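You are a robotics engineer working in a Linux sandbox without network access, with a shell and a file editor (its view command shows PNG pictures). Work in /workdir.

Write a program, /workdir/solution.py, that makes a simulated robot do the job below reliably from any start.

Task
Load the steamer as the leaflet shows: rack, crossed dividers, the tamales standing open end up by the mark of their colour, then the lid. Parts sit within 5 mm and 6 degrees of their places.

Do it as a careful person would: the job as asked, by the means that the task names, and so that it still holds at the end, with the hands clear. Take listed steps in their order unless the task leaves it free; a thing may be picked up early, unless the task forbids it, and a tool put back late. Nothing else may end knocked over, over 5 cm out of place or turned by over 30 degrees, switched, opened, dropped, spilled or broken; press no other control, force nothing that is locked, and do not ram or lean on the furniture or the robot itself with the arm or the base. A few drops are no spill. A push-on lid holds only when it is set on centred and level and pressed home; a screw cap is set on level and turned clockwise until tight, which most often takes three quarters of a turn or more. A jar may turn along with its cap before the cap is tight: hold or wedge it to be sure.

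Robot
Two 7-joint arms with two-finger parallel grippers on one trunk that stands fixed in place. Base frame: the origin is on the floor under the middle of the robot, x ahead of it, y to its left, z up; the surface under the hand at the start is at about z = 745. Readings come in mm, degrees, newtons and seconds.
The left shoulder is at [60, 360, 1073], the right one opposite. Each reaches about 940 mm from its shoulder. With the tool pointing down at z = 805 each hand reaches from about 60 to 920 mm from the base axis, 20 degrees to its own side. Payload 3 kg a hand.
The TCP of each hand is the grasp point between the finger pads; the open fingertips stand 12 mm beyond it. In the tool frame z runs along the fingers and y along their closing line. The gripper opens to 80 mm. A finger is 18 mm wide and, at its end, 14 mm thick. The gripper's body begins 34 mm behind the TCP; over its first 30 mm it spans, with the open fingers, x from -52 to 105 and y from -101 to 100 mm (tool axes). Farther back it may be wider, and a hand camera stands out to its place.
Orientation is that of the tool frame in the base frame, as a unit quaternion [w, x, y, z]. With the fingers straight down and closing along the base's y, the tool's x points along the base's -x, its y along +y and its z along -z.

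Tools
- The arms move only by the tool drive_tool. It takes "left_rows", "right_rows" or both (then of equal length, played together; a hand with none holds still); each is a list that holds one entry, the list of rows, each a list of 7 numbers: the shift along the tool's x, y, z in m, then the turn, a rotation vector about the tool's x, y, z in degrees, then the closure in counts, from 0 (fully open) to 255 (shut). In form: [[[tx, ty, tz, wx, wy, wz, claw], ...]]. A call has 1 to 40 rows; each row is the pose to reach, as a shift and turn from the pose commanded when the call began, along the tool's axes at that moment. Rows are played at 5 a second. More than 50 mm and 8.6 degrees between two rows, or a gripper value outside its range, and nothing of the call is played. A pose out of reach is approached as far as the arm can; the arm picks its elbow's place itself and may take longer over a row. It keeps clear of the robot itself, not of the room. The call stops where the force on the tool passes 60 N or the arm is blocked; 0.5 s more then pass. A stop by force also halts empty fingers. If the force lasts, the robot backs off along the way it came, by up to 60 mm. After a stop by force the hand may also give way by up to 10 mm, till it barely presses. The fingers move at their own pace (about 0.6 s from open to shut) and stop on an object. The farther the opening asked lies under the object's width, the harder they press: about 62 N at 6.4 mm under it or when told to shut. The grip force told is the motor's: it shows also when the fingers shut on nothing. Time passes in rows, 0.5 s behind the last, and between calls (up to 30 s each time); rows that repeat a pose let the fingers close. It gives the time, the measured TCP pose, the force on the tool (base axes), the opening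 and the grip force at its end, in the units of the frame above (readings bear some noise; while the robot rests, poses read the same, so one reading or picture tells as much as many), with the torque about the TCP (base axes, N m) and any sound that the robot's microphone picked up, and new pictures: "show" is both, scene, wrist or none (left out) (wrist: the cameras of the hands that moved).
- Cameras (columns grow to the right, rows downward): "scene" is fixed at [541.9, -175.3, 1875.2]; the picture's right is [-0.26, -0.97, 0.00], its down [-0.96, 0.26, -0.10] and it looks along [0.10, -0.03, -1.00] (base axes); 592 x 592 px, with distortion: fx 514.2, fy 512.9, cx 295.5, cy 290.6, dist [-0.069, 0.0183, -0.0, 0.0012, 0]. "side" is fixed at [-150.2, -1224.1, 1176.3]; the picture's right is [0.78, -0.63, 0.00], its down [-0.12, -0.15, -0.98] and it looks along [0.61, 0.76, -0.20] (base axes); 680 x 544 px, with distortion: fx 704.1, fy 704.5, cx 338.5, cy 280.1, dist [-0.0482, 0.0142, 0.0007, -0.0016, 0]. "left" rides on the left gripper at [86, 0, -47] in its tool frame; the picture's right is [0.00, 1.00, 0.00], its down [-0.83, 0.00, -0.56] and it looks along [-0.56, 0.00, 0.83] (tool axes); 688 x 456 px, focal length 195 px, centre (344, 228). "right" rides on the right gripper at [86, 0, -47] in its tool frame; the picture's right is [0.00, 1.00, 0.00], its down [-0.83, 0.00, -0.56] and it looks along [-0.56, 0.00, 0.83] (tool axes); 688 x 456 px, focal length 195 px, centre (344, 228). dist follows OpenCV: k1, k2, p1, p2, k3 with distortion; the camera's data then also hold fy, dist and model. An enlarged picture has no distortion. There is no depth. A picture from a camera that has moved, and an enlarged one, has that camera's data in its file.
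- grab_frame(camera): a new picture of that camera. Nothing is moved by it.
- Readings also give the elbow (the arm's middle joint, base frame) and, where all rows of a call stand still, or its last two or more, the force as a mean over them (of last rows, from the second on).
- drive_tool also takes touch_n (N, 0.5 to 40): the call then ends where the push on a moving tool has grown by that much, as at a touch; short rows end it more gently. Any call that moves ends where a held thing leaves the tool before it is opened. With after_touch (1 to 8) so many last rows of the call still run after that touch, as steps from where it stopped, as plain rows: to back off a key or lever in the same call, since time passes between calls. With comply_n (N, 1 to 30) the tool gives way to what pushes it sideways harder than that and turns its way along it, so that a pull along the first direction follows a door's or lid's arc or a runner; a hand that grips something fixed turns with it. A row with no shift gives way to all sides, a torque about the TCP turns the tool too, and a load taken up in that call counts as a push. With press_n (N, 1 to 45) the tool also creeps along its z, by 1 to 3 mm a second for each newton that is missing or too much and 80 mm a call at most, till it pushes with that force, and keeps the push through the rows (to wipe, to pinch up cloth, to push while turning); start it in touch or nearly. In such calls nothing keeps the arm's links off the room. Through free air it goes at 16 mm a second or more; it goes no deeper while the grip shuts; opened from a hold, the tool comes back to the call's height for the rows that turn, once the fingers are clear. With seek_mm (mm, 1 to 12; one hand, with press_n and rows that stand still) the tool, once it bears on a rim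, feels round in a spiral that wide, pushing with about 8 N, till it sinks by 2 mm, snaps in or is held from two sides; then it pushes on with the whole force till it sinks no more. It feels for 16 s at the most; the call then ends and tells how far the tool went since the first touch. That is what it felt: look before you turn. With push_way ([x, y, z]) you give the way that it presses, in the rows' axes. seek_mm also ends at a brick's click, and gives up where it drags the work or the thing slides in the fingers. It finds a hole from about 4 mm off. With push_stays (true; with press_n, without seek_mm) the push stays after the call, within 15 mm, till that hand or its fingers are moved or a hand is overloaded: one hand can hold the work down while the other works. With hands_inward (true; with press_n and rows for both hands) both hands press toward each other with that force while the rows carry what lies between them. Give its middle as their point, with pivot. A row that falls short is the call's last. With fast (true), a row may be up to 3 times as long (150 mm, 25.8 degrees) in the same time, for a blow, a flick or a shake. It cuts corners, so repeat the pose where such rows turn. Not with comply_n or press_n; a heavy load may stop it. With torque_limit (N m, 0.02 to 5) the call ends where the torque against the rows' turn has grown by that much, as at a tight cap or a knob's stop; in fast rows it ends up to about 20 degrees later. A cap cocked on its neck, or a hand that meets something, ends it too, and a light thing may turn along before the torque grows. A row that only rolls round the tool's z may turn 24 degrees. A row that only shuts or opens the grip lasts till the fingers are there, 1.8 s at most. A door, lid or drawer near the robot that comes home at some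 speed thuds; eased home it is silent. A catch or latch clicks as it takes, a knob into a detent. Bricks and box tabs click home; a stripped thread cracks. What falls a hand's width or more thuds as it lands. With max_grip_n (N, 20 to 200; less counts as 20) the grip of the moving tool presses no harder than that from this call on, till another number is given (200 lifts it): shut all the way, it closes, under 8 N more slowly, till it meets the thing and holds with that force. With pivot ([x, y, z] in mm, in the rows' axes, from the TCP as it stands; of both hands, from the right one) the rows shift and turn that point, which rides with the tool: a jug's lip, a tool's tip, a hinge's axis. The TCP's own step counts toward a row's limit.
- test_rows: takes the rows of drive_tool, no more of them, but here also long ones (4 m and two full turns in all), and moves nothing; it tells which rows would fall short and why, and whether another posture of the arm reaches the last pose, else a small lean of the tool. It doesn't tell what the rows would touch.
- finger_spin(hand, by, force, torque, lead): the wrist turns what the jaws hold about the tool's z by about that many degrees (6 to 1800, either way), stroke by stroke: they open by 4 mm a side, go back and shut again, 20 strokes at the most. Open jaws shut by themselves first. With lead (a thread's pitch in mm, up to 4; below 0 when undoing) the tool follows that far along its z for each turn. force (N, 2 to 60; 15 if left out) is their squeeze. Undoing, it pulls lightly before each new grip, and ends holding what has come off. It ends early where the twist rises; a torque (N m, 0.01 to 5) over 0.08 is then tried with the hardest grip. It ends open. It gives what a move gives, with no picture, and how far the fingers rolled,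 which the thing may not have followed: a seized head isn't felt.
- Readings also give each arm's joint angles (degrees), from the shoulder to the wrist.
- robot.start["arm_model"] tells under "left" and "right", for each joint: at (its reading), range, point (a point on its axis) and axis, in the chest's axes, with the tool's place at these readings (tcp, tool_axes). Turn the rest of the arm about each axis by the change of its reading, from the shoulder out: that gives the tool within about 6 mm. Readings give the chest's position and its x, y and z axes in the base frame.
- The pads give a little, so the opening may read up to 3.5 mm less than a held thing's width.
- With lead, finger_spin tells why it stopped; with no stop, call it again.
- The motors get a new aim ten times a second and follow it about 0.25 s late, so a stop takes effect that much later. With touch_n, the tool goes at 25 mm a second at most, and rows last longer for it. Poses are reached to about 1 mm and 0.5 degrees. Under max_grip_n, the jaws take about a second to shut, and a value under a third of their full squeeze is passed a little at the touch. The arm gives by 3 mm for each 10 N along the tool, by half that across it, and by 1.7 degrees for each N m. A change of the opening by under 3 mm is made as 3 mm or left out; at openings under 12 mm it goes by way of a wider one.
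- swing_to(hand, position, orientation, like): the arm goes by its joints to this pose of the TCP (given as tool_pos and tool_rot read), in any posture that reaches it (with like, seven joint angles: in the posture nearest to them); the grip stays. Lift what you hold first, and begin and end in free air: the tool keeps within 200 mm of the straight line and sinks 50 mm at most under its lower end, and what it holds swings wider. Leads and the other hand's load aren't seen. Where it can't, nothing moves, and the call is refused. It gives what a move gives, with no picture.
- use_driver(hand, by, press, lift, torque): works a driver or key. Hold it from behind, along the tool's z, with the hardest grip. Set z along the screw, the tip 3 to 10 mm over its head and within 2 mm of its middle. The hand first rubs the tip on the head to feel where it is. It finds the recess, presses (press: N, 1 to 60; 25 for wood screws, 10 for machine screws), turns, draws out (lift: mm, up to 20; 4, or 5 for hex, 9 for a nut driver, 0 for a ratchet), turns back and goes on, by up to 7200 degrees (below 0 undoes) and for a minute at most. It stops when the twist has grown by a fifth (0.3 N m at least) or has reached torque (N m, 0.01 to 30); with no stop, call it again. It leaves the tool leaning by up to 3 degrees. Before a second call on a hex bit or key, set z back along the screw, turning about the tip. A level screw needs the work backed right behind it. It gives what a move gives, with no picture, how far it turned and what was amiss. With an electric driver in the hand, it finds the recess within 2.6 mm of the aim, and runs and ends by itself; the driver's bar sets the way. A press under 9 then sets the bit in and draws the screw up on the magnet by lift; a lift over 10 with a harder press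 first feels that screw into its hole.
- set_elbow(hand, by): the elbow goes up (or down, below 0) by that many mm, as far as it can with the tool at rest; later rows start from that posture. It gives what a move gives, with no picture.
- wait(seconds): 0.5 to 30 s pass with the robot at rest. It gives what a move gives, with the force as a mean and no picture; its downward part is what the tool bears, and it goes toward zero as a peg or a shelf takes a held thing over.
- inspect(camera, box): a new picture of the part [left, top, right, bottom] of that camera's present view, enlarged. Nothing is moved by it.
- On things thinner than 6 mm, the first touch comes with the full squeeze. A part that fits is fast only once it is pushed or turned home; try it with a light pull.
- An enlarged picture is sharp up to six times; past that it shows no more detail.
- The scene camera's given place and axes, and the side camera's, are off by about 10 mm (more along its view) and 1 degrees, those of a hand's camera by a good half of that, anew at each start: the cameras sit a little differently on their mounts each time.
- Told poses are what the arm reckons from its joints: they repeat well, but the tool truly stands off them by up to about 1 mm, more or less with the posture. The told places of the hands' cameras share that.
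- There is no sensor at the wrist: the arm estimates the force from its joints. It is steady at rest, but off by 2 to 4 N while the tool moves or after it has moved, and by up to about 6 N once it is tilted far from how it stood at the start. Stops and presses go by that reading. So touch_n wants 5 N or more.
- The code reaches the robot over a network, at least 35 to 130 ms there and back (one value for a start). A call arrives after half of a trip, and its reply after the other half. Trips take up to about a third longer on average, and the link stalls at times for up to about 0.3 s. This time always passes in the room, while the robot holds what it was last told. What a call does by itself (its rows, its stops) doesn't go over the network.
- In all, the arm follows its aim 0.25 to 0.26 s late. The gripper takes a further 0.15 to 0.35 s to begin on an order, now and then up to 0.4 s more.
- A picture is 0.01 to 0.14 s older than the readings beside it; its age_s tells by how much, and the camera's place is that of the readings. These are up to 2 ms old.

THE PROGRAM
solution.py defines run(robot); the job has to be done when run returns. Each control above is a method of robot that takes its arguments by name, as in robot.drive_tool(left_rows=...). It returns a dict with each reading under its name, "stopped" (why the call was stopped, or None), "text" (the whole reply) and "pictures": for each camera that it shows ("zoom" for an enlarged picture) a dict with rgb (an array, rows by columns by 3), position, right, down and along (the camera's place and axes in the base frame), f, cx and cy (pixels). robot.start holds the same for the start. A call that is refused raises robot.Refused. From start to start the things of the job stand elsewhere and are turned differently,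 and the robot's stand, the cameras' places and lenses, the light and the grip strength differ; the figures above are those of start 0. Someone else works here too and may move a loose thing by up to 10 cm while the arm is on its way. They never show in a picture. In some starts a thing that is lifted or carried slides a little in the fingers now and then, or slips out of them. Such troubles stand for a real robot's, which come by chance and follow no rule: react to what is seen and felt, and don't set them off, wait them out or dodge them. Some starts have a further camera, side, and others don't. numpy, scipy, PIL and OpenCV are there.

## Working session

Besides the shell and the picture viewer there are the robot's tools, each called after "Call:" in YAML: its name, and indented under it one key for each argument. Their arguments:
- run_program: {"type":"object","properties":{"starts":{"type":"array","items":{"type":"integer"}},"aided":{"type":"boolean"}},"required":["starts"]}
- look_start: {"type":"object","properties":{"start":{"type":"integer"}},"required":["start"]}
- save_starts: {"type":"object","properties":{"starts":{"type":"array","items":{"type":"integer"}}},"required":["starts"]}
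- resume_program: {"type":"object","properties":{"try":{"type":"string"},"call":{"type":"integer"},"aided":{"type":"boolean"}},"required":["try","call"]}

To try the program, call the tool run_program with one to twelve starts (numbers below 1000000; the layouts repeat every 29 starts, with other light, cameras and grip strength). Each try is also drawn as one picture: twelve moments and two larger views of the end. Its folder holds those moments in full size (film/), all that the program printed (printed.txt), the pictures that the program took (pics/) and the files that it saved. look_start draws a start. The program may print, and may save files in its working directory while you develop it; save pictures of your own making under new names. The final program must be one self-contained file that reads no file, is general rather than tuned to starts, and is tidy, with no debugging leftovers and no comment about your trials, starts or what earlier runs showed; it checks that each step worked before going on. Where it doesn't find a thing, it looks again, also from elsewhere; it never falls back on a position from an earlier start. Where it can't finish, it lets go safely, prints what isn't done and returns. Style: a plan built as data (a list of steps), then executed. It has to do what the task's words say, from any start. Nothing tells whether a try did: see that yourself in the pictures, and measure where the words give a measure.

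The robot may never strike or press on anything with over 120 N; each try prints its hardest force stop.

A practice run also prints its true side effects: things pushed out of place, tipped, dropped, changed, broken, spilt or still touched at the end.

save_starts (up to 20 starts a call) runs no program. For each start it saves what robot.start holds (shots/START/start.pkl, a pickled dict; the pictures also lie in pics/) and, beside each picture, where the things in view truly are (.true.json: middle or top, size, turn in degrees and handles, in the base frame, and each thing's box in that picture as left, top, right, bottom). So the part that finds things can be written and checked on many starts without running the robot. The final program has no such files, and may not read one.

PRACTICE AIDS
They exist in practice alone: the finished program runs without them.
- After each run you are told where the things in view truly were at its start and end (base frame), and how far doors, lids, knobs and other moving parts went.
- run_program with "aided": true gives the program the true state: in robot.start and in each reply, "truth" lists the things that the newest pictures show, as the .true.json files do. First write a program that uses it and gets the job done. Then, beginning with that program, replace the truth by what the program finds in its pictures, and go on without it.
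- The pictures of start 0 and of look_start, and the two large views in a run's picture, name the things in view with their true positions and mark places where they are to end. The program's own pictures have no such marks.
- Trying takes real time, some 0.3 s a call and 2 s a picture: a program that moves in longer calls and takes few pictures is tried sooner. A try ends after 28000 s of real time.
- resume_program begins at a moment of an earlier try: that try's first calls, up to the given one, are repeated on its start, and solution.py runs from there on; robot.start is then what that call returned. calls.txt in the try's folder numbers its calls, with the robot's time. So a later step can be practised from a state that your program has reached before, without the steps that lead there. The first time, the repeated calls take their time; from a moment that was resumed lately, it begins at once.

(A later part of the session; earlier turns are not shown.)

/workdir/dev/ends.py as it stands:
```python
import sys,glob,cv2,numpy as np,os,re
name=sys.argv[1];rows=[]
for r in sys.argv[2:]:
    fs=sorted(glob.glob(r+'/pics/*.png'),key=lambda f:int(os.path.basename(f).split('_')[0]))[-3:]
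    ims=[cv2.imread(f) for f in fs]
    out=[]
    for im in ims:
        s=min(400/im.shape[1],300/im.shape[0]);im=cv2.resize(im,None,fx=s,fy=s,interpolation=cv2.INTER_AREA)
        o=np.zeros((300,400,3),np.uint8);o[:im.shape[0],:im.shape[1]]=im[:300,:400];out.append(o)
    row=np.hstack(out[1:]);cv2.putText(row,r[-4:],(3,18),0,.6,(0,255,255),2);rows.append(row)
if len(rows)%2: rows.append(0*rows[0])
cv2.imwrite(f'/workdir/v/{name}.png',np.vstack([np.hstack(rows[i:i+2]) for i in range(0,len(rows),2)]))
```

View /workdir/v/f1.png

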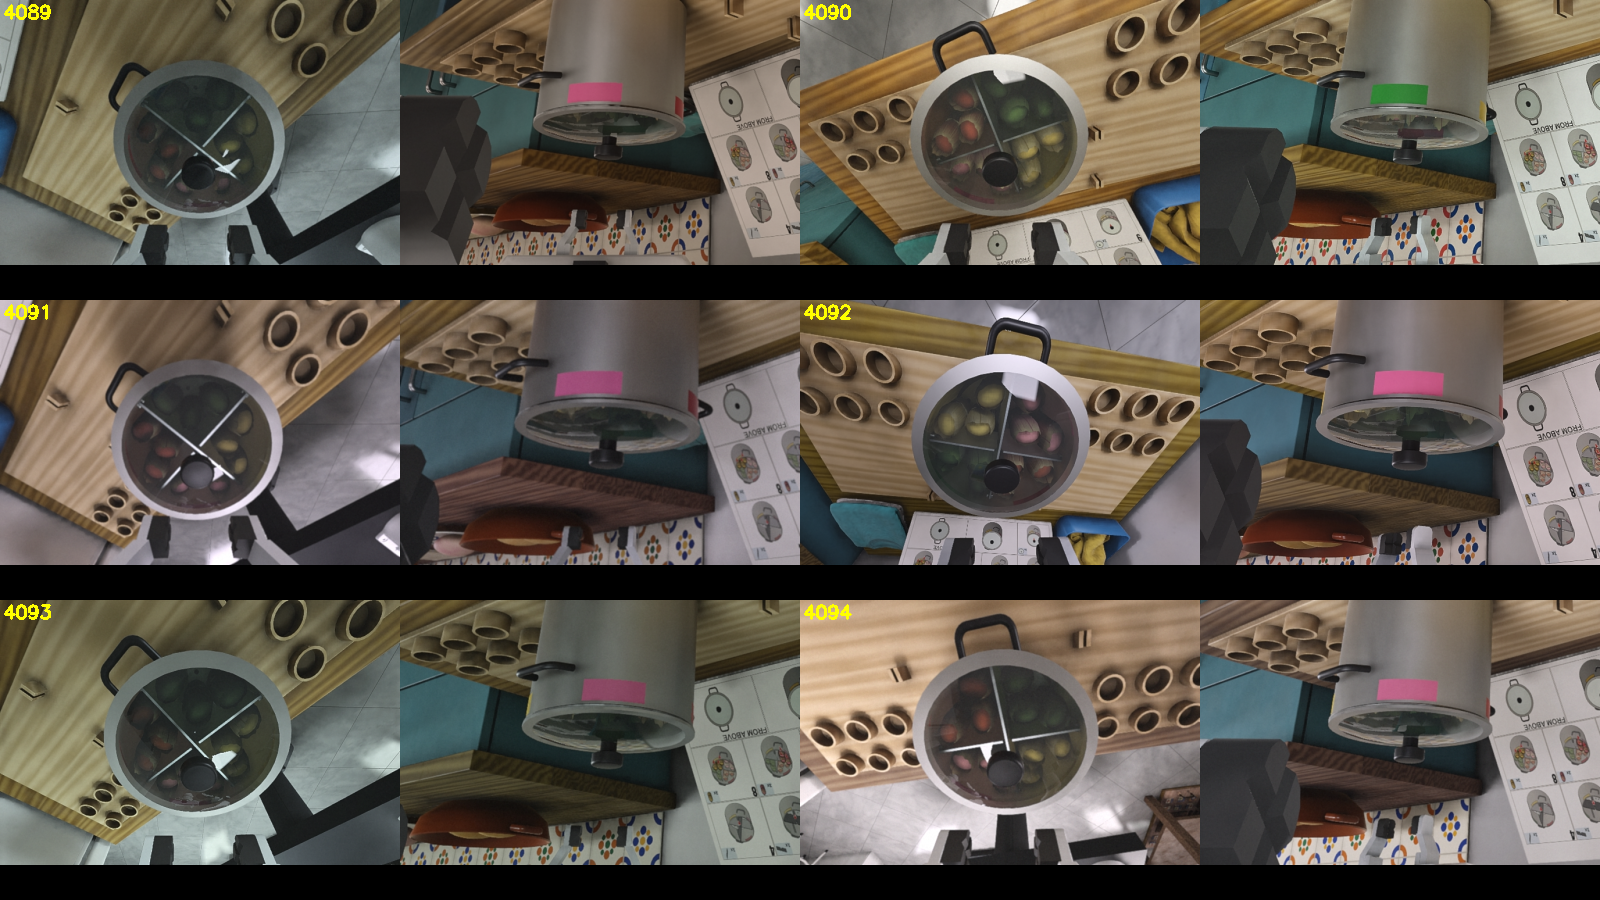

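Call:
run_program:
  starts: [4095,4096,4097,4098,4099,4100]

```text
start 4095: the program ran to its end; ended at 1110 s after 802 calls; force stops 0; side effects: none; picture: runs/072_start4095/film.png
truly, at the start (base frame, mm): steamer pot middle [692.0, -63.0, 836.0], turned 85.0 degrees; steamer rack middle [851.0, 188.0, 784.0], turned -93.0 degrees; lower divider middle [839.0, 59.0, 806.0], turned -3.0 degrees; upper divider middle [823.0, -221.0, 806.0], turned -3.0 degrees; green tamal middle [608.0, -400.0, 811.0], turned -93.0 degrees; green tamal middle [616.0, -258.0, 811.0], turned -93.0 degrees; green tamal middle [709.0, 183.0, 811.0], turned -93.0 degrees; red tamal middle [681.0, -333.0, 811.0], turned -93.0 degrees; red tamal middle [705.0, 112.0, 811.0], turned -93.0 degrees; red tamal middle [644.0, 257.0, 811.0], turned -93.0 degrees; pink tamal middle [685.0, -262.0, 811.0], turned -93.0 degrees; pink tamal middle [799.0, 299.0, 811.0], turned 165.0 degrees; pink tamal middle [640.0, 186.0, 811.0], turned -93.0 degrees; yellow tamal middle [677.0, -404.0, 811.0], turned -93.0 degrees; yellow tamal middle [612.0, -329.0, 811.0], turned -93.0 degrees; yellow tamal middle [636.0, 116.0, 811.0], turned -93.0 degrees
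truly, at the end (base frame, mm): steamer pot middle [690.0, -58.0, 836.0], turned 85.0 degrees; steamer rack middle [689.0, -58.0, 788.0], turned 22.0 degrees; lower divider middle [691.0, -57.0, 838.0], turned -95.0 degrees; upper divider middle [691.0, -58.0, 838.0], turned -5.0 degrees; green tamal middle [665.0, -29.0, 842.0], turned -179.0 degrees; green tamal middle [629.0, -32.0, 842.0], turned 92.0 degrees; green tamal middle [674.0, 7.0, 842.0], turned 11.0 degrees; red tamal middle [665.0, -119.0, 842.0], turned 171.0 degrees; red tamal middle [624.0, -74.0, 842.0], turned -19.0 degrees; red tamal middle [662.0, -83.0, 842.0], turned 31.0 degrees; pink tamal middle [750.0, -86.0, 842.0], turned 140.0 degrees; pink tamal middle [714.0, -89.0, 842.0], turned 140.0 degrees; pink tamal middle [706.0, -122.0, 842.0], turned -30.0 degrees; yellow tamal middle [717.0, 3.0, 842.0], turned 32.0 degrees; yellow tamal middle [721.0, -35.0, 842.0], turned -100.0 degrees; yellow tamal middle [757.0, -41.0, 842.0], turned -49.0 degrees
stand each pink tamal by its mark: the pink tamal has slipped out
The steamer is loaded.

start 4096: the program ran to its end; ended at 1074 s after 743 calls; force stops 0; side effects: none; picture: runs/072_start4096/film.png
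truly, at the start (base frame, mm): steamer pot middle [773.0, -39.0, 828.0], turned -90.0 degrees; steamer rack middle [852.0, 235.0, 776.0], turned -90.0 degrees; lower divider middle [847.0, 104.0, 798.0], turned 0.0 degrees; upper divider middle [849.0, -182.0, 798.0], turned 0.0 degrees; green tamal middle [672.0, -401.0, 803.0], turned 136.0 degrees; green tamal middle [642.0, -229.0, 803.0], turned -90.0 degrees; green tamal middle [709.0, 222.0, 803.0], turned -90.0 degrees; red tamal middle [712.0, -301.0, 803.0], turned -90.0 degrees; red tamal middle [710.0, 150.0, 803.0], turned -90.0 degrees; red tamal middle [639.0, 293.0, 803.0], turned -90.0 degrees; pink tamal middle [712.0, -229.0, 803.0], turned -90.0 degrees; pink tamal middle [707.0, 334.0, 803.0], turned -178.0 degrees; pink tamal middle [639.0, 221.0, 803.0], turned -90.0 degrees; yellow tamal middle [766.0, -425.0, 803.0], turned -106.0 degrees; yellow tamal middle [642.0, -301.0, 803.0], turned -90.0 degrees; yellow tamal middle [640.0, 150.0, 803.0], turned -90.0 degrees
truly, at the end (base frame, mm): steamer pot middle [704.0, -53.0, 828.0], turned -89.0 degrees; steamer rack middle [703.0, -51.0, 780.0], turned -90.0 degrees; lower divider middle [704.0, -53.0, 830.0], turned -89.0 degrees; upper divider middle [705.0, -53.0, 830.0], turned -180.0 degrees; green tamal middle [770.0, -75.0, 835.0], turned -144.0 degrees; green tamal middle [726.0, -116.0, 835.0], turned -177.0 degrees; green tamal middle [732.0, -80.0, 835.0], turned -101.0 degrees; red tamal middle [768.0, -30.0, 835.0], turned -82.0 degrees; red tamal middle [731.0, -26.0, 835.0], turned -170.0 degrees; red tamal middle [722.0, 10.0, 835.0], turned -141.0 degrees; pink tamal middle [679.0, 13.0, 835.0], turned -111.0 degrees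; pink tamal middle [674.0, -28.0, 835.0], turned -35.0 degrees; pink tamal middle [638.0, -31.0, 835.0], turned -108.0 degrees; yellow tamal middle [676.0, -78.0, 835.0], turned 125.0 degrees; yellow tamal middle [684.0, -118.0, 835.0], turned -1.0 degrees; yellow tamal middle [641.0, -75.0, 835.0], turned -39.0 degrees
The steamer is loaded.

start 4097: the program ran to its end; ended at 1426 s after 935 calls; force stops 0; side effects: none; picture: runs/072_start4097/film.png
truly, at the start (base frame, mm): steamer pot middle [761.0, -111.0, 840.0], turned -87.0 degrees; steamer rack middle [826.0, 161.0, 790.0], turned -87.0 degrees; lower divider middle [827.0, 33.0, 811.0], turned 3.0 degrees; upper divider middle [841.0, -244.0, 811.0], turned 3.0 degrees; green tamal middle [649.0, -443.0, 816.0], turned -87.0 degrees; green tamal middle [641.0, -302.0, 816.0], turned -87.0 degrees; green tamal middle [687.0, 141.0, 816.0], turned -87.0 degrees; red tamal middle [713.0, -369.0, 816.0], turned -87.0 degrees; red tamal middle [691.0, 71.0, 816.0], turned -87.0 degrees; red tamal middle [615.0, 207.0, 816.0], turned -87.0 degrees; pink tamal middle [710.0, -299.0, 816.0], turned -87.0 degrees; pink tamal middle [679.0, 257.0, 816.0], turned 159.0 degrees; pink tamal middle [619.0, 137.0, 816.0], turned -87.0 degrees; yellow tamal middle [688.0, -466.0, 816.0], turned 34.0 degrees; yellow tamal middle [645.0, -373.0, 816.0], turned -87.0 degrees; yellow tamal middle [623.0, 67.0, 816.0], turned -87.0 degrees
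truly, at the end (base frame, mm): steamer pot middle [695.0, -112.0, 840.0], turned -85.0 degrees; steamer rack middle [696.0, -111.0, 793.0], turned -163.0 degrees; lower divider middle [695.0, -112.0, 842.0], turned -85.0 degrees; upper divider middle [695.0, -112.0, 842.0], turned 5.0 degrees; green tamal middle [759.0, -127.0, 847.0], turned -113.0 degrees; green tamal middle [722.0, -173.0, 847.0], turned -171.0 degrees; green tamal middle [724.0, -137.0, 847.0], turned -96.0 degrees; red tamal middle [711.0, -46.0, 847.0], turned 2.0 degrees; red tamal middle [758.0, -85.0, 847.0], turned 69.0 degrees; red tamal middle [719.0, -82.0, 847.0], turned 5.0 degrees; pink tamal middle [672.0, -57.0, 847.0], turned -110.0 degrees; pink tamal middle [663.0, -90.0, 847.0], turned -57.0 degrees; pink tamal middle [631.0, -96.0, 847.0], turned 60.0 degrees; yellow tamal middle [680.0, -174.0, 847.0], turned 119.0 degrees; yellow tamal middle [636.0, -137.0, 847.0], turned -62.0 degrees; yellow tamal middle [671.0, -142.0, 847.0], turned 169.0 degrees
slide the pot within reach: the pot is not where it should be
The steamer is loaded.

start 4098: the program ran to its end; ended at 1091 s after 753 calls; force stops 0; side effects: none; picture: runs/072_start4098/film.png
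truly, at the start (base frame, mm): steamer pot middle [780.0, -277.0, 832.0], turned 71.0 degrees; steamer rack middle [835.0, -5.0, 781.0], turned -95.0 degrees; lower divider middle [819.0, -132.0, 803.0], turned -5.0 degrees; upper divider middle [795.0, -407.0, 803.0], turned -5.0 degrees; green tamal middle [598.0, -610.0, 808.0], turned 2.0 degrees; green tamal middle [589.0, -438.0, 808.0], turned -95.0 degrees; green tamal middle [695.0, -5.0, 808.0], turned -95.0 degrees; red tamal middle [650.0, -514.0, 808.0], turned -95.0 degrees; red tamal middle [689.0, -75.0, 808.0], turned -95.0 degrees; red tamal middle [633.0, 70.0, 808.0], turned -95.0 degrees; pink tamal middle [656.0, -444.0, 808.0], turned -95.0 degrees; pink tamal middle [782.0, 100.0, 808.0], turned -11.0 degrees; pink tamal middle [627.0, 1.0, 808.0], turned -95.0 degrees; yellow tamal middle [644.0, -583.0, 808.0], turned -95.0 degrees; yellow tamal middle [582.0, -508.0, 808.0], turned -95.0 degrees; yellow tamal middle [621.0, -69.0, 808.0], turned -95.0 degrees
truly, at the end (base frame, mm): steamer pot middle [667.0, -257.0, 832.0], turned 72.0 degrees; steamer rack middle [668.0, -256.0, 785.0], turned -123.0 degrees; lower divider middle [667.0, -257.0, 834.0], turned -108.0 degrees; upper divider middle [667.0, -256.0, 834.0], turned -18.0 degrees; green tamal middle [667.0, -191.0, 839.0], turned -165.0 degrees; green tamal middle [649.0, -225.0, 839.0], turned 26.0 degrees; green tamal middle [614.0, -217.0, 839.0], turned 57.0 degrees; red tamal middle [627.0, -309.0, 839.0], turned 167.0 degrees; red tamal middle [601.0, -258.0, 839.0], turned -43.0 degrees; red tamal middle [634.0, -273.0, 839.0], turned 77.0 degrees; pink tamal middle [722.0, -299.0, 839.0], turned -83.0 degrees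; pink tamal middle [685.0, -291.0, 839.0], turned 162.0 degrees; pink tamal middle [668.0, -322.0, 839.0], turned 27.0 degrees; yellow tamal middle [732.0, -255.0, 839.0], turned 97.0 degrees; yellow tamal middle [702.0, -240.0, 839.0], turned 167.0 degrees; yellow tamal middle [706.0, -202.0, 839.0], turned -173.0 degrees
The steamer is loaded.

start 4099: the program ran to its end; ended at 1358 s after 892 calls; force stops 0; side effects: none; picture: runs/072_start4099/film.png
truly, at the start (base frame, mm): steamer pot middle [765.0, -79.0, 841.0], turned -93.0 degrees; steamer rack middle [856.0, 188.0, 790.0], turned -93.0 degrees; lower divider middle [845.0, 59.0, 812.0], turned -3.0 degrees; upper divider middle [832.0, -221.0, 812.0], turned -3.0 degrees; green tamal middle [643.0, -448.0, 816.0], turned 117.0 degrees; green tamal middle [625.0, -260.0, 816.0], turned -93.0 degrees; green tamal middle [715.0, 182.0, 816.0], turned -93.0 degrees; red tamal middle [691.0, -334.0, 816.0], turned -93.0 degrees; red tamal middle [712.0, 111.0, 816.0], turned -93.0 degrees; red tamal middle [649.0, 256.0, 816.0], turned -93.0 degrees; pink tamal middle [694.0, -263.0, 816.0], turned -93.0 degrees; pink tamal middle [764.0, 341.0, 805.0], turned 5.0 degrees; pink tamal middle [646.0, 185.0, 816.0], turned -93.0 degrees; yellow tamal middle [718.0, -484.0, 807.0], turned -141.0 degrees; yellow tamal middle [622.0, -331.0, 816.0], turned -93.0 degrees; yellow tamal middle [643.0, 114.0, 816.0], turned -93.0 degrees
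truly, at the end (base frame, mm): steamer pot middle [699.0, -89.0, 841.0], turned -91.0 degrees; steamer rack middle [698.0, -90.0, 794.0], turned -73.0 degrees; lower divider middle [699.0, -90.0, 843.0], turned -91.0 degrees; upper divider middle [699.0, -90.0, 843.0], turned 0.0 degrees; green tamal middle [719.0, -153.0, 848.0], turned -44.0 degrees; green tamal middle [764.0, -110.0, 848.0], turned -40.0 degrees; green tamal middle [726.0, -118.0, 848.0], turned -70.0 degrees; red tamal middle [721.0, -26.0, 848.0], turned -24.0 degrees; red tamal middle [763.0, -68.0, 848.0], turned -114.0 degrees; red tamal middle [725.0, -62.0, 848.0], turned 148.0 degrees; pink tamal middle [635.0, -68.0, 848.0], turned 127.0 degrees; pink tamal middle [675.0, -62.0, 848.0], turned 6.0 degrees; pink tamal middle [677.0, -25.0, 848.0], turned -176.0 degrees; yellow tamal middle [670.0, -114.0, 848.0], turned -92.0 degrees; yellow tamal middle [677.0, -154.0, 848.0], turned 25.0 degrees; yellow tamal middle [636.0, -110.0, 848.0], turned 59.0 degrees
stand each green tamal by its mark: the right hand met something
The steamer is loaded.

start 4100: the program ran to its end; ended at 1104 s after 808 calls; force stops 0; side effects: none; picture: runs/072_start4100/film.png
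truly, at the start (base frame, mm): steamer pot middle [740.0, -136.0, 837.0], turned -93.0 degrees; steamer rack middle [821.0, 131.0, 787.0], turned 159.0 degrees; lower divider middle [819.0, -2.0, 808.0], turned -3.0 degrees; upper divider middle [806.0, -274.0, 808.0], turned -3.0 degrees; green tamal middle [640.0, -498.0, 813.0], turned -55.0 degrees; green tamal middle [604.0, -312.0, 813.0], turned -93.0 degrees; green tamal middle [692.0, 118.0, 813.0], turned -93.0 degrees; red tamal middle [668.0, -384.0, 813.0], turned -93.0 degrees; red tamal middle [689.0, 49.0, 813.0], turned -93.0 degrees; red tamal middle [629.0, 190.0, 813.0], turned -93.0 degrees; pink tamal middle [671.0, -315.0, 813.0], turned -93.0 degrees; pink tamal middle [683.0, 226.0, 813.0], turned 97.0 degrees; pink tamal middle [625.0, 121.0, 813.0], turned -93.0 degrees; yellow tamal middle [765.0, -531.0, 804.0], turned -52.0 degrees; yellow tamal middle [601.0, -381.0, 813.0], turned -93.0 degrees; yellow tamal middle [622.0, 52.0, 813.0], turned -93.0 degrees
truly, at the end (base frame, mm): steamer pot middle [673.0, -161.0, 837.0], turned -91.0 degrees; steamer rack middle [673.0, -160.0, 791.0], turned 109.0 degrees; lower divider middle [673.0, -161.0, 839.0], turned 89.0 degrees; upper divider middle [673.0, -161.0, 839.0], turned 179.0 degrees; green tamal middle [735.0, -185.0, 844.0], turned -27.0 degrees; green tamal middle [690.0, -224.0, 844.0], turned -87.0 degrees; green tamal middle [701.0, -189.0, 844.0], turned -81.0 degrees; red tamal middle [695.0, -98.0, 844.0], turned -12.0 degrees; red tamal middle [736.0, -141.0, 844.0], turned 95.0 degrees; red tamal middle [696.0, -133.0, 844.0], turned -44.0 degrees; pink tamal middle [656.0, -101.0, 844.0], turned 137.0 degrees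; pink tamal middle [644.0, -135.0, 844.0], turned 15.0 degrees; pink tamal middle [610.0, -139.0, 844.0], turned 66.0 degrees; yellow tamal middle [647.0, -189.0, 844.0], turned -3.0 degrees; yellow tamal middle [652.0, -221.0, 844.0], turned -36.0 degrees; yellow tamal middle [613.0, -185.0, 844.0], turned -45.0 degrees
The steamer is loaded.
```

```bash
cd /workdir; python3 dev/ends.py f2 runs/072_*
```

```text
(no output)
```

View /workdir/v/f2.png

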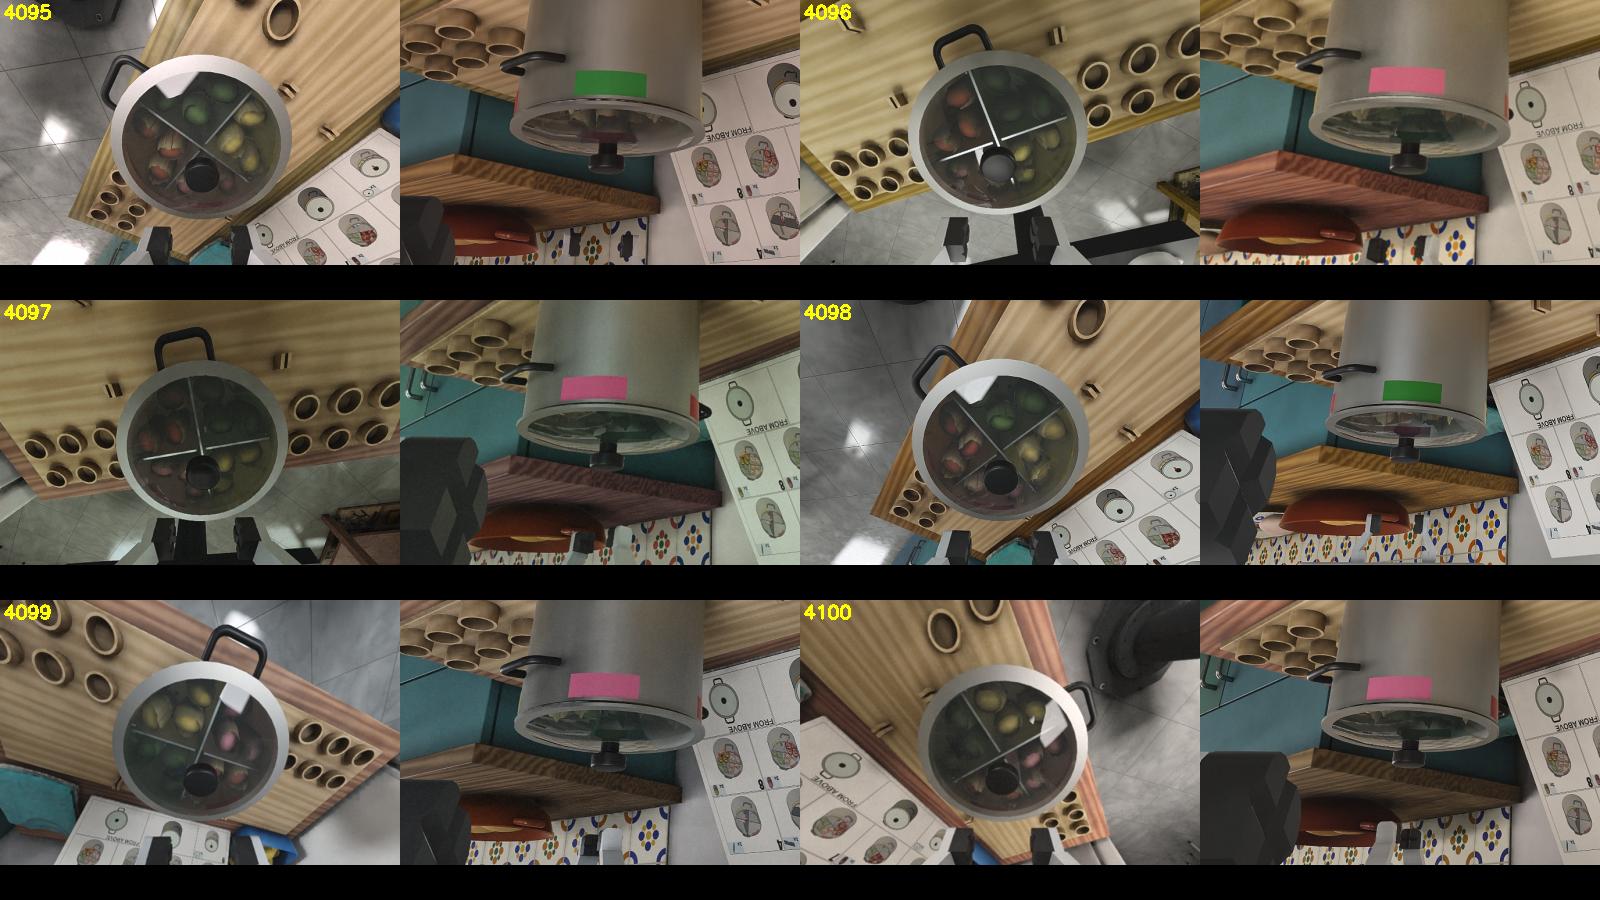

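Call:
run_program:
  starts: [4101,4102,4103,4104,4105,4106,4107,4108,4109]

```text
start 4101: the program ran to its end; ended at 1286 s after 936 calls; force stops 0; side effects: ts tamal red0 broken; ts tamal yellow0 broken; picture: runs/073_start4101/film.png
truly, at the start (base frame, mm): steamer pot middle [762.0, 10.0, 839.0], turned -87.0 degrees; steamer rack middle [823.0, 278.0, 789.0], turned -87.0 degrees; lower divider middle [826.0, 152.0, 810.0], turned 3.0 degrees; upper divider middle [843.0, -121.0, 810.0], turned 3.0 degrees; green tamal middle [659.0, -395.0, 805.0], turned 70.0 degrees; green tamal middle [646.0, -180.0, 814.0], turned -87.0 degrees; green tamal middle [687.0, 258.0, 814.0], turned -87.0 degrees; red tamal middle [717.0, -245.0, 814.0], turned -87.0 degrees; red tamal middle [691.0, 188.0, 814.0], turned -87.0 degrees; red tamal middle [616.0, 323.0, 814.0], turned -87.0 degrees; pink tamal middle [713.0, -176.0, 814.0], turned -87.0 degrees; pink tamal middle [655.0, 397.0, 805.0], turned -160.0 degrees; pink tamal middle [620.0, 254.0, 814.0], turned -87.0 degrees; yellow tamal middle [721.0, -314.0, 814.0], turned -87.0 degrees; yellow tamal middle [650.0, -249.0, 814.0], turned -87.0 degrees; yellow tamal middle [624.0, 184.0, 814.0], turned -87.0 degrees
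truly, at the end (base frame, mm): steamer pot middle [697.0, 22.0, 838.0], turned -87.0 degrees; steamer rack middle [698.0, 23.0, 792.0], turned -73.0 degrees; lower divider middle [697.0, 22.0, 840.0], turned 93.0 degrees; upper divider middle [698.0, 21.0, 840.0], turned 3.0 degrees; green tamal middle [726.0, -3.0, 845.0], turned 85.0 degrees; green tamal middle [720.0, -38.0, 845.0], turned -135.0 degrees; green tamal middle [759.0, 4.0, 845.0], turned -93.0 degrees; red tamal middle [760.0, 46.0, 845.0], turned 77.0 degrees; red tamal middle [715.0, 83.0, 845.0], turned -74.0 degrees; red tamal middle [722.0, 50.0, 845.0], turned -52.0 degrees; pink tamal middle [634.0, 41.0, 845.0], turned 107.0 degrees; pink tamal middle [667.0, 45.0, 845.0], turned -41.0 degrees; pink tamal middle [673.0, 83.0, 845.0], turned -165.0 degrees; yellow tamal middle [673.0, -8.0, 845.0], turned 57.0 degrees; yellow tamal middle [636.0, -3.0, 845.0], turned -83.0 degrees; yellow tamal middle [679.0, -43.0, 845.0], turned -163.0 degrees
stand each red tamal by its mark: the red tamal has slipped out
stand each yellow tamal by its mark: the yellow tamal has slipped out
The steamer is loaded.

start 4102: the program ran to its end; ended at 1070 s after 780 calls; force stops 0; side effects: none; picture: runs/073_start4102/film.png
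truly, at the start (base frame, mm): steamer pot middle [778.0, -200.0, 824.0], turned -91.0 degrees; steamer rack middle [857.0, 54.0, 776.0], turned -91.0 degrees; lower divider middle [850.0, -68.0, 796.0], turned -1.0 degrees; upper divider middle [845.0, -332.0, 796.0], turned -1.0 degrees; green tamal middle [658.0, -558.0, 801.0], turned -50.0 degrees; green tamal middle [651.0, -375.0, 801.0], turned -91.0 degrees; green tamal middle [724.0, 45.0, 801.0], turned -91.0 degrees; red tamal middle [715.0, -443.0, 801.0], turned -91.0 degrees; red tamal middle [723.0, -22.0, 801.0], turned -91.0 degrees; red tamal middle [660.0, 113.0, 801.0], turned -91.0 degrees; pink tamal middle [716.0, -376.0, 801.0], turned -91.0 degrees; pink tamal middle [747.0, 191.0, 792.0], turned 3.0 degrees; pink tamal middle [659.0, 46.0, 801.0], turned -91.0 degrees; yellow tamal middle [714.0, -510.0, 801.0], turned -91.0 degrees; yellow tamal middle [650.0, -442.0, 801.0], turned -91.0 degrees; yellow tamal middle [658.0, -21.0, 801.0], turned -91.0 degrees
truly, at the end (base frame, mm): steamer pot middle [711.0, -226.0, 824.0], turned -92.0 degrees; steamer rack middle [711.0, -227.0, 779.0], turned -112.0 degrees; lower divider middle [711.0, -227.0, 826.0], turned 88.0 degrees; upper divider middle [711.0, -227.0, 826.0], turned 178.0 degrees; green tamal middle [730.0, -287.0, 831.0], turned -177.0 degrees; green tamal middle [737.0, -253.0, 831.0], turned -83.0 degrees; green tamal middle [770.0, -248.0, 831.0], turned -130.0 degrees; red tamal middle [732.0, -167.0, 831.0], turned -24.0 degrees; red tamal middle [772.0, -206.0, 831.0], turned -58.0 degrees; red tamal middle [737.0, -200.0, 831.0], turned -3.0 degrees; pink tamal middle [693.0, -168.0, 831.0], turned 137.0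 degrees; pink tamal middle [684.0, -200.0, 831.0], turned -38.0 degrees; pink tamal middle [651.0, -205.0, 831.0], turned 67.0 degrees; yellow tamal middle [651.0, -245.0, 831.0], turned -73.0 degrees; yellow tamal middle [688.0, -284.0, 831.0], turned -6.0 degrees; yellow tamal middle [684.0, -250.0, 831.0], turned 54.0 degrees
The steamer is loaded.

start 4103: the program ran to its end; ended at 1138 s after 815 calls; force stops 0; side effects: none; picture: runs/073_start4103/film.png
truly, at the start (base frame, mm): steamer pot middle [809.0, -189.0, 843.0], turned -92.0 degrees; steamer rack middle [888.0, 64.0, 791.0], turned -94.0 degrees; lower divider middle [874.0, -65.0, 813.0], turned -4.0 degrees; upper divider middle [853.0, -343.0, 813.0], turned -4.0 degrees; green tamal middle [657.0, -598.0, 808.0], turned 61.0 degrees; green tamal middle [645.0, -377.0, 818.0], turned -94.0 degrees; green tamal middle [747.0, 62.0, 818.0], turned -94.0 degrees; red tamal middle [709.0, -453.0, 818.0], turned -94.0 degrees; red tamal middle [742.0, -9.0, 818.0], turned -94.0 degrees; red tamal middle [683.0, 137.0, 818.0], turned -94.0 degrees; pink tamal middle [714.0, -382.0, 818.0], turned -94.0 degrees; pink tamal middle [752.0, 132.0, 818.0], turned -94.0 degrees; pink tamal middle [678.0, 67.0, 818.0], turned -94.0 degrees; yellow tamal middle [704.0, -523.0, 818.0], turned -94.0 degrees; yellow tamal middle [640.0, -448.0, 818.0], turned -94.0 degrees; yellow tamal middle [673.0, -4.0, 818.0], turned -94.0 degrees
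truly, at the end (base frame, mm): steamer pot middle [720.0, -222.0, 843.0], turned -90.0 degrees; steamer rack middle [719.0, -222.0, 795.0], turned -95.0 degrees; lower divider middle [720.0, -221.0, 845.0], turned -91.0 degrees; upper divider middle [720.0, -222.0, 845.0], turned -180.0 degrees; green tamal middle [742.0, -286.0, 850.0], turned 32.0 degrees; green tamal middle [785.0, -244.0, 850.0], turned -133.0 degrees; green tamal middle [747.0, -250.0, 850.0], turned 115.0 degrees; red tamal middle [742.0, -160.0, 850.0], turned -24.0 degrees; red tamal middle [783.0, -200.0, 850.0], turned 87.0 degrees; red tamal middle [747.0, -195.0, 850.0], turned -175.0 degrees; pink tamal middle [701.0, -162.0, 850.0], turned 147.0 degrees; pink tamal middle [693.0, -195.0, 850.0], turned 76.0 degrees; pink tamal middle [657.0, -200.0, 850.0], turned 95.0 degrees; yellow tamal middle [691.0, -249.0, 850.0], turned -12.0 degrees; yellow tamal middle [698.0, -284.0, 850.0], turned -44.0 degrees; yellow tamal middle [656.0, -243.0, 850.0], turned -45.0 degrees
The steamer is loaded.

start 4104: the program ran to its end; ended at 367 s after 230 calls; force stops 0; side effects: none; picture: runs/073_start4104/film.png
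truly, at the start (base frame, mm): steamer pot middle [795.0, -178.0, 841.0], turned -93.0 degrees; steamer rack middle [888.0, 85.0, 791.0], turned -93.0 degrees; lower divider middle [876.0, -43.0, 812.0], turned -3.0 degrees; upper divider middle [860.0, -318.0, 812.0], turned -3.0 degrees; green tamal middle [675.0, -525.0, 817.0], turned -91.0 degrees; green tamal middle [656.0, -355.0, 817.0], turned -93.0 degrees; green tamal middle [748.0, 80.0, 817.0], turned -93.0 degrees; red tamal middle [720.0, -429.0, 817.0], turned -93.0 degrees; red tamal middle [744.0, 10.0, 817.0], turned -93.0 degrees; red tamal middle [684.0, 154.0, 817.0], turned -93.0 degrees; pink tamal middle [724.0, -359.0, 817.0], turned -93.0 degrees; pink tamal middle [758.0, 224.0, 807.0], turned 82.0 degrees; pink tamal middle [680.0, 84.0, 817.0], turned -93.0 degrees; yellow tamal middle [716.0, -499.0, 817.0], turned -93.0 degrees; yellow tamal middle [652.0, -425.0, 817.0], turned -93.0 degrees; yellow tamal middle [676.0, 14.0, 817.0], turned -93.0 degrees
truly, at the end (base frame, mm): steamer pot middle [728.0, -188.0, 841.0], turned -92.0 degrees; steamer rack middle [721.0, -187.0, 794.0], turned -94.0 degrees; lower divider middle [876.0, -43.0, 812.0], turned -3.0 degrees; upper divider middle [860.0, -318.0, 812.0], turned -3.0 degrees; green tamal middle [675.0, -525.0, 817.0], turned -91.0 degrees; green tamal middle [656.0, -355.0, 817.0], turned -93.0 degrees; green tamal middle [748.0, 80.0, 817.0], turned -93.0 degrees; red tamal middle [720.0, -429.0, 817.0], turned -93.0 degrees; red tamal middle [744.0, 10.0, 817.0], turned -93.0 degrees; red tamal middle [684.0, 154.0, 817.0], turned -93.0 degrees; pink tamal middle [724.0, -359.0, 817.0], turned -93.0 degrees;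 pink tamal middle [758.0, 224.0, 807.0], turned 82.0 degrees; pink tamal middle [680.0, 84.0, 817.0], turned -93.0 degrees; yellow tamal middle [716.0, -499.0, 817.0], turned -93.0 degrees; yellow tamal middle [652.0, -425.0, 817.0], turned -93.0 degrees; yellow tamal middle [676.0, 14.0, 817.0], turned -93.0 degrees
put in the lower divider: no grasp brings the divider to the rack
put in the lower divider: no grasp brings the divider to the rack
put in the lower divider: no grasp brings the divider to the rack
put in the lower divider: no grasp brings the divider to the rack
put in the lower divider: no grasp brings the divider to the rack
put in the lower divider: no grasp brings the divider to the rack
Not done: put in the lower divider; cross it with the upper divider; stand each green tamal by its mark; stand each red tamal by its mark; stand each pink tamal by its mark; stand each yellow tamal by its mark; see that all tamales stand; put on the lid; clear the hands

start 4105: the program ran to its end; ended at 1765 s after 1108 calls; force stops 0; side effects: none; picture: runs/073_start4105/film.png
truly, at the start (base frame, mm): steamer pot middle [777.0, -157.0, 832.0], turned 94.0 degrees; steamer rack middle [857.0, 90.0, 782.0], turned -91.0 degrees; lower divider middle [850.0, -36.0, 803.0], turned -1.0 degrees; upper divider middle [843.0, -308.0, 803.0], turned -1.0 degrees; green tamal middle [635.0, -574.0, 798.0], turned -113.0 degrees; green tamal middle [643.0, -351.0, 808.0], turned -91.0 degrees; green tamal middle [720.0, 81.0, 808.0], turned -91.0 degrees; red tamal middle [709.0, -421.0, 808.0], turned -91.0 degrees; red tamal middle [719.0, 12.0, 808.0], turned -91.0 degrees; red tamal middle [655.0, 151.0, 808.0], turned -91.0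 degrees; pink tamal middle [710.0, -352.0, 808.0], turned -91.0 degrees; pink tamal middle [801.0, 241.0, 790.0], turned 76.0 degrees; pink tamal middle [653.0, 82.0, 808.0], turned -91.0 degrees; yellow tamal middle [699.0, -536.0, 808.0], turned 130.0 degrees; yellow tamal middle [642.0, -419.0, 808.0], turned -91.0 degrees; yellow tamal middle [652.0, 13.0, 808.0], turned -91.0 degrees
truly, at the end (base frame, mm): steamer pot middle [706.0, -198.0, 832.0], turned 95.0 degrees; steamer rack middle [705.0, -198.0, 786.0], turned -111.0 degrees; lower divider middle [706.0, -199.0, 833.0], turned 95.0 degrees; upper divider middle [707.0, -198.0, 833.0], turned 5.0 degrees; green tamal middle [680.0, -137.0, 838.0], turned 41.0 degrees; green tamal middle [644.0, -182.0, 838.0], turned 43.0 degrees; green tamal middle [682.0, -171.0, 838.0], turned -69.0 degrees; red tamal middle [691.0, -261.0, 838.0], turned -150.0 degrees; red tamal middle [647.0, -225.0, 838.0], turned -140.0 degrees; red tamal middle [683.0, -229.0, 838.0], turned 172.0 degrees; pink tamal middle [733.0, -260.0, 838.0], turned 114.0 degrees; pink tamal middle [736.0, -222.0, 838.0], turned -90.0 degrees; pink tamal middle [771.0, -214.0, 838.0], turned -121.0 degrees; yellow tamal middle [726.0, -167.0, 838.0], turned -81.0 degrees; yellow tamal middle [766.0, -171.0, 838.0], turned 99.0 degrees; yellow tamal middle [723.0, -133.0, 838.0], turned -154.0 degrees
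stand each pink tamal by its mark: the pink tamal has slipped out
stand each pink tamal by its mark: the pink tamal has slipped out
stand each pink tamal by its mark: the pink tamal has slipped out
The steamer is loaded.

start 4106: the program ran to its end; ended at 1144 s after 837 calls; force stops 0; side effects: none; picture: runs/073_start4106/film.png
truly, at the start (base frame, mm): steamer pot middle [752.0, -172.0, 831.0], turned -91.0 degrees; steamer rack middle [835.0, 100.0, 779.0], turned -91.0 degrees; lower divider middle [829.0, -30.0, 801.0], turned -1.0 degrees; upper divider middle [825.0, -312.0, 801.0], turned -1.0 degrees; green tamal middle [616.0, -501.0, 806.0], turned -91.0 degrees; green tamal middle [618.0, -358.0, 806.0], turned -91.0 degrees; green tamal middle [693.0, 89.0, 806.0], turned -91.0 degrees; red tamal middle [686.0, -430.0, 806.0], turned -91.0 degrees; red tamal middle [692.0, 17.0, 806.0], turned -91.0 degrees; red tamal middle [625.0, 161.0, 806.0], turned -91.0 degrees; pink tamal middle [687.0, -359.0, 806.0], turned -91.0 degrees; pink tamal middle [791.0, 194.0, 806.0], turned -174.0 degrees; pink tamal middle [624.0, 90.0, 806.0], turned -91.0 degrees; yellow tamal middle [682.0, -543.0, 806.0], turned -12.0 degrees; yellow tamal middle [617.0, -429.0, 806.0], turned -91.0 degrees; yellow tamal middle [623.0, 18.0, 806.0], turned -91.0 degrees
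truly, at the end (base frame, mm): steamer pot middle [685.0, -169.0, 831.0], turned -90.0 degrees; steamer rack middle [685.0, -168.0, 783.0], turned -91.0 degrees; lower divider middle [685.0, -170.0, 833.0], turned 90.0 degrees; upper divider middle [685.0, -170.0, 833.0], turned 180.0 degrees; green tamal middle [749.0, -192.0, 838.0], turned -126.0 degrees; green tamal middle [706.0, -232.0, 838.0], turned -101.0 degrees; green tamal middle [712.0, -197.0, 838.0], turned 124.0 degrees; red tamal middle [751.0, -148.0, 838.0], turned 108.0 degrees; red tamal middle [706.0, -106.0, 838.0], turned 24.0 degrees; red tamal middle [713.0, -143.0, 838.0], turned 49.0 degrees; pink tamal middle [618.0, -147.0, 838.0], turned 114.0 degrees; pink tamal middle [653.0, -144.0, 838.0], turned 145.0 degrees; pink tamal middle [664.0, -105.0, 838.0], turned 154.0 degrees; yellow tamal middle [657.0, -195.0, 838.0], turned 115.0 degrees; yellow tamal middle [663.0, -232.0, 838.0], turned -155.0 degrees; yellow tamal middle [621.0, -189.0, 838.0], turned -132.0 degrees
The steamer is loaded.

start 4107: the program ran to its end; ended at 1503 s after 1005 calls; force stops 0; side effects: none; picture: runs/073_start4107/film.png
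truly, at the start (base frame, mm): steamer pot middle [742.0, -76.0, 844.0], turned -87.0 degrees; steamer rack middle [836.0, 207.0, 792.0], turned -85.0 degrees; lower divider middle [842.0, 76.0, 814.0], turned 5.0 degrees; upper divider middle [865.0, -206.0, 814.0], turned 5.0 degrees; green tamal middle [726.0, -488.0, 809.0], turned 84.0 degrees; green tamal middle [662.0, -272.0, 819.0], turned -85.0 degrees; green tamal middle [695.0, 182.0, 819.0], turned -85.0 degrees; red tamal middle [738.0, -338.0, 819.0], turned -85.0 degrees; red tamal middle [701.0, 111.0, 819.0], turned -85.0 degrees; red tamal middle [620.0, 248.0, 819.0], turned -85.0 degrees; pink tamal middle [732.0, -267.0, 819.0], turned -85.0 degrees; pink tamal middle [713.0, 345.0, 809.0], turned -129.0 degrees; pink tamal middle [626.0, 177.0, 819.0], turned -85.0 degrees; yellow tamal middle [840.0, -449.0, 819.0], turned 0.0 degrees; yellow tamal middle [668.0, -344.0, 819.0], turned -85.0 degrees; yellow tamal middle [632.0, 105.0, 819.0], turned -85.0 degrees
truly, at the end (base frame, mm): steamer pot middle [711.0, -63.0, 844.0], turned -89.0 degrees; steamer rack middle [711.0, -62.0, 796.0], turned -80.0 degrees; lower divider middle [710.0, -64.0, 846.0], turned -89.0 degrees; upper divider middle [711.0, -63.0, 846.0], turned -179.0 degrees; green tamal middle [735.0, -126.0, 851.0], turned 86.0 degrees; green tamal middle [776.0, -83.0, 851.0], turned -94.0 degrees; green tamal middle [739.0, -91.0, 851.0], turned -74.0 degrees; red tamal middle [731.0, 2.0, 851.0], turned -4.0 degrees; red tamal middle [774.0, -40.0, 851.0], turned -114.0 degrees; red tamal middle [739.0, -35.0, 851.0], turned 66.0 degrees; pink tamal middle [687.0, 1.0, 851.0], turned -124.0 degrees; pink tamal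 middle [684.0, -34.0, 851.0], turned 7.0 degrees; pink tamal middle [644.0, -43.0, 851.0], turned 46.0 degrees; yellow tamal middle [683.0, -87.0, 851.0], turned -138.0 degrees; yellow tamal middle [690.0, -128.0, 851.0], turned -24.0 degrees; yellow tamal middle [649.0, -85.0, 851.0], turned -45.0 degrees
slide the pot within reach: the pot has moved
The steamer is loaded.

start 4108: the program ran to its end; ended at 1144 s after 837 calls; force stops 0; side effects: none; picture: runs/073_start4108/film.png
truly, at the start (base frame, mm): steamer pot middle [748.0, -19.0, 836.0], turned -84.0 degrees; steamer rack middle [794.0, 247.0, 787.0], turned -84.0 degrees; lower divider middle [803.0, 124.0, 808.0], turned 6.0 degrees; upper divider middle [832.0, -142.0, 808.0], turned 6.0 degrees; green tamal middle [658.0, -345.0, 812.0], turned -84.0 degrees; green tamal middle [599.0, -219.0, 803.0], turned 127.0 degrees; green tamal middle [661.0, 220.0, 812.0], turned -84.0 degrees; red tamal middle [716.0, -271.0, 812.0], turned -84.0 degrees; red tamal middle [669.0, 153.0, 812.0], turned -84.0 degrees; red tamal middle [588.0, 280.0, 812.0], turned -84.0 degrees; pink tamal middle [708.0, -203.0, 812.0], turned -84.0 degrees; pink tamal middle [666.0, 330.0, 812.0], turned 137.0 degrees; pink tamal middle [596.0, 213.0, 812.0], turned -84.0 degrees; yellow tamal middle [729.0, -388.0, 812.0], turned 111.0 degrees; yellow tamal middle [650.0, -278.0, 812.0], turned -84.0 degrees; yellow tamal middle [603.0, 145.0, 812.0], turned -84.0 degrees
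truly, at the end (base frame, mm): steamer pot middle [681.0, -10.0, 836.0], turned -84.0 degrees; steamer rack middle [683.0, -10.0, 791.0], turned -67.0 degrees; lower divider middle [681.0, -10.0, 838.0], turned -84.0 degrees; upper divider middle [682.0, -11.0, 838.0], turned 6.0 degrees; green tamal middle [741.0, -22.0, 842.0], turned -138.0 degrees; green tamal middle [707.0, -67.0, 842.0], turned 101.0 degrees; green tamal middle [709.0, -35.0, 842.0], turned 152.0 degrees; red tamal middle [696.0, 52.0, 842.0], turned 2.0 degrees; red tamal middle [738.0, 16.0, 842.0], turned 64.0 degrees; red tamal middle [705.0, 20.0, 842.0], turned 131.0 degrees; pink tamal middle [619.0, 4.0, 842.0], turned 113.0 degrees; pink tamal middle [651.0, 11.0, 842.0], turned -57.0 degrees; pink tamal middle [654.0, 48.0, 842.0], turned -168.0 degrees; yellow tamal middle [668.0, -74.0, 842.0], turned -173.0 degrees; yellow tamal middle [625.0, -37.0, 842.0], turned -68.0 degrees; yellow tamal middle [658.0, -39.0, 842.0], turned -48.0 degrees
The steamer is loaded.

start 4109: the program ran to its end; ended at 1232 s after 842 calls; force stops 0; side effects: none; picture: runs/073_start4109/film.png
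truly, at the start (base frame, mm): steamer pot middle [748.0, -91.0, 825.0], turned -85.0 degrees; steamer rack middle [800.0, 169.0, 776.0], turned -85.0 degrees; lower divider middle [806.0, 48.0, 797.0], turned 5.0 degrees; upper divider middle [828.0, -214.0, 797.0], turned 5.0 degrees; green tamal middle [652.0, -409.0, 801.0], turned -85.0 degrees; green tamal middle [640.0, -276.0, 801.0], turned -85.0 degrees; green tamal middle [670.0, 146.0, 801.0], turned -85.0 degrees; red tamal middle [711.0, -337.0, 801.0], turned -85.0 degrees; red tamal middle [675.0, 80.0, 801.0], turned -85.0 degrees; red tamal middle [599.0, 207.0, 801.0], turned -85.0 degrees; pink tamal middle [705.0, -271.0, 801.0], turned -85.0 degrees; pink tamal middle [670.0, 295.0, 792.0], turned 63.0 degrees; pink tamal middle [605.0, 140.0, 801.0], turned -85.0 degrees; yellow tamal middle [716.0, -404.0, 801.0], turned -85.0 degrees; yellow tamal middle [646.0, -343.0, 801.0], turned -85.0 degrees; yellow tamal middle [611.0, 74.0, 801.0], turned -85.0 degrees
truly, at the end (base frame, mm): steamer pot middle [684.0, -94.0, 824.0], turned -84.0 degrees; steamer rack middle [685.0, -95.0, 780.0], turned -81.0 degrees; lower divider middle [684.0, -94.0, 826.0], turned -84.0 degrees; upper divider middle [684.0, -94.0, 826.0], turned -174.0 degrees; green tamal middle [746.0, -108.0, 831.0], turned -115.0 degrees; green tamal middle [710.0, -151.0, 831.0], turned 169.0 degrees; green tamal middle [712.0, -117.0, 831.0], turned 99.0 degrees; red tamal middle [699.0, -31.0, 831.0], turned -20.0 degrees; red tamal middle [741.0, -68.0, 831.0], turned 70.0 degrees; red tamal middle [706.0, -65.0, 831.0], turned 10.0 degrees; pink tamal middle [658.0, -36.0, 831.0], turned 161.0 degrees; pink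 tamal middle [661.0, -68.0, 831.0], turned 160.0 degrees; pink tamal middle [623.0, -79.0, 831.0], turned 52.0 degrees; yellow tamal middle [661.0, -121.0, 831.0], turned 89.0 degrees; yellow tamal middle [670.0, -155.0, 831.0], turned -39.0 degrees; yellow tamal middle [629.0, -118.0, 831.0], turned -41.0 degrees
put in the rack: the rack has moved
The steamer is loaded.
```

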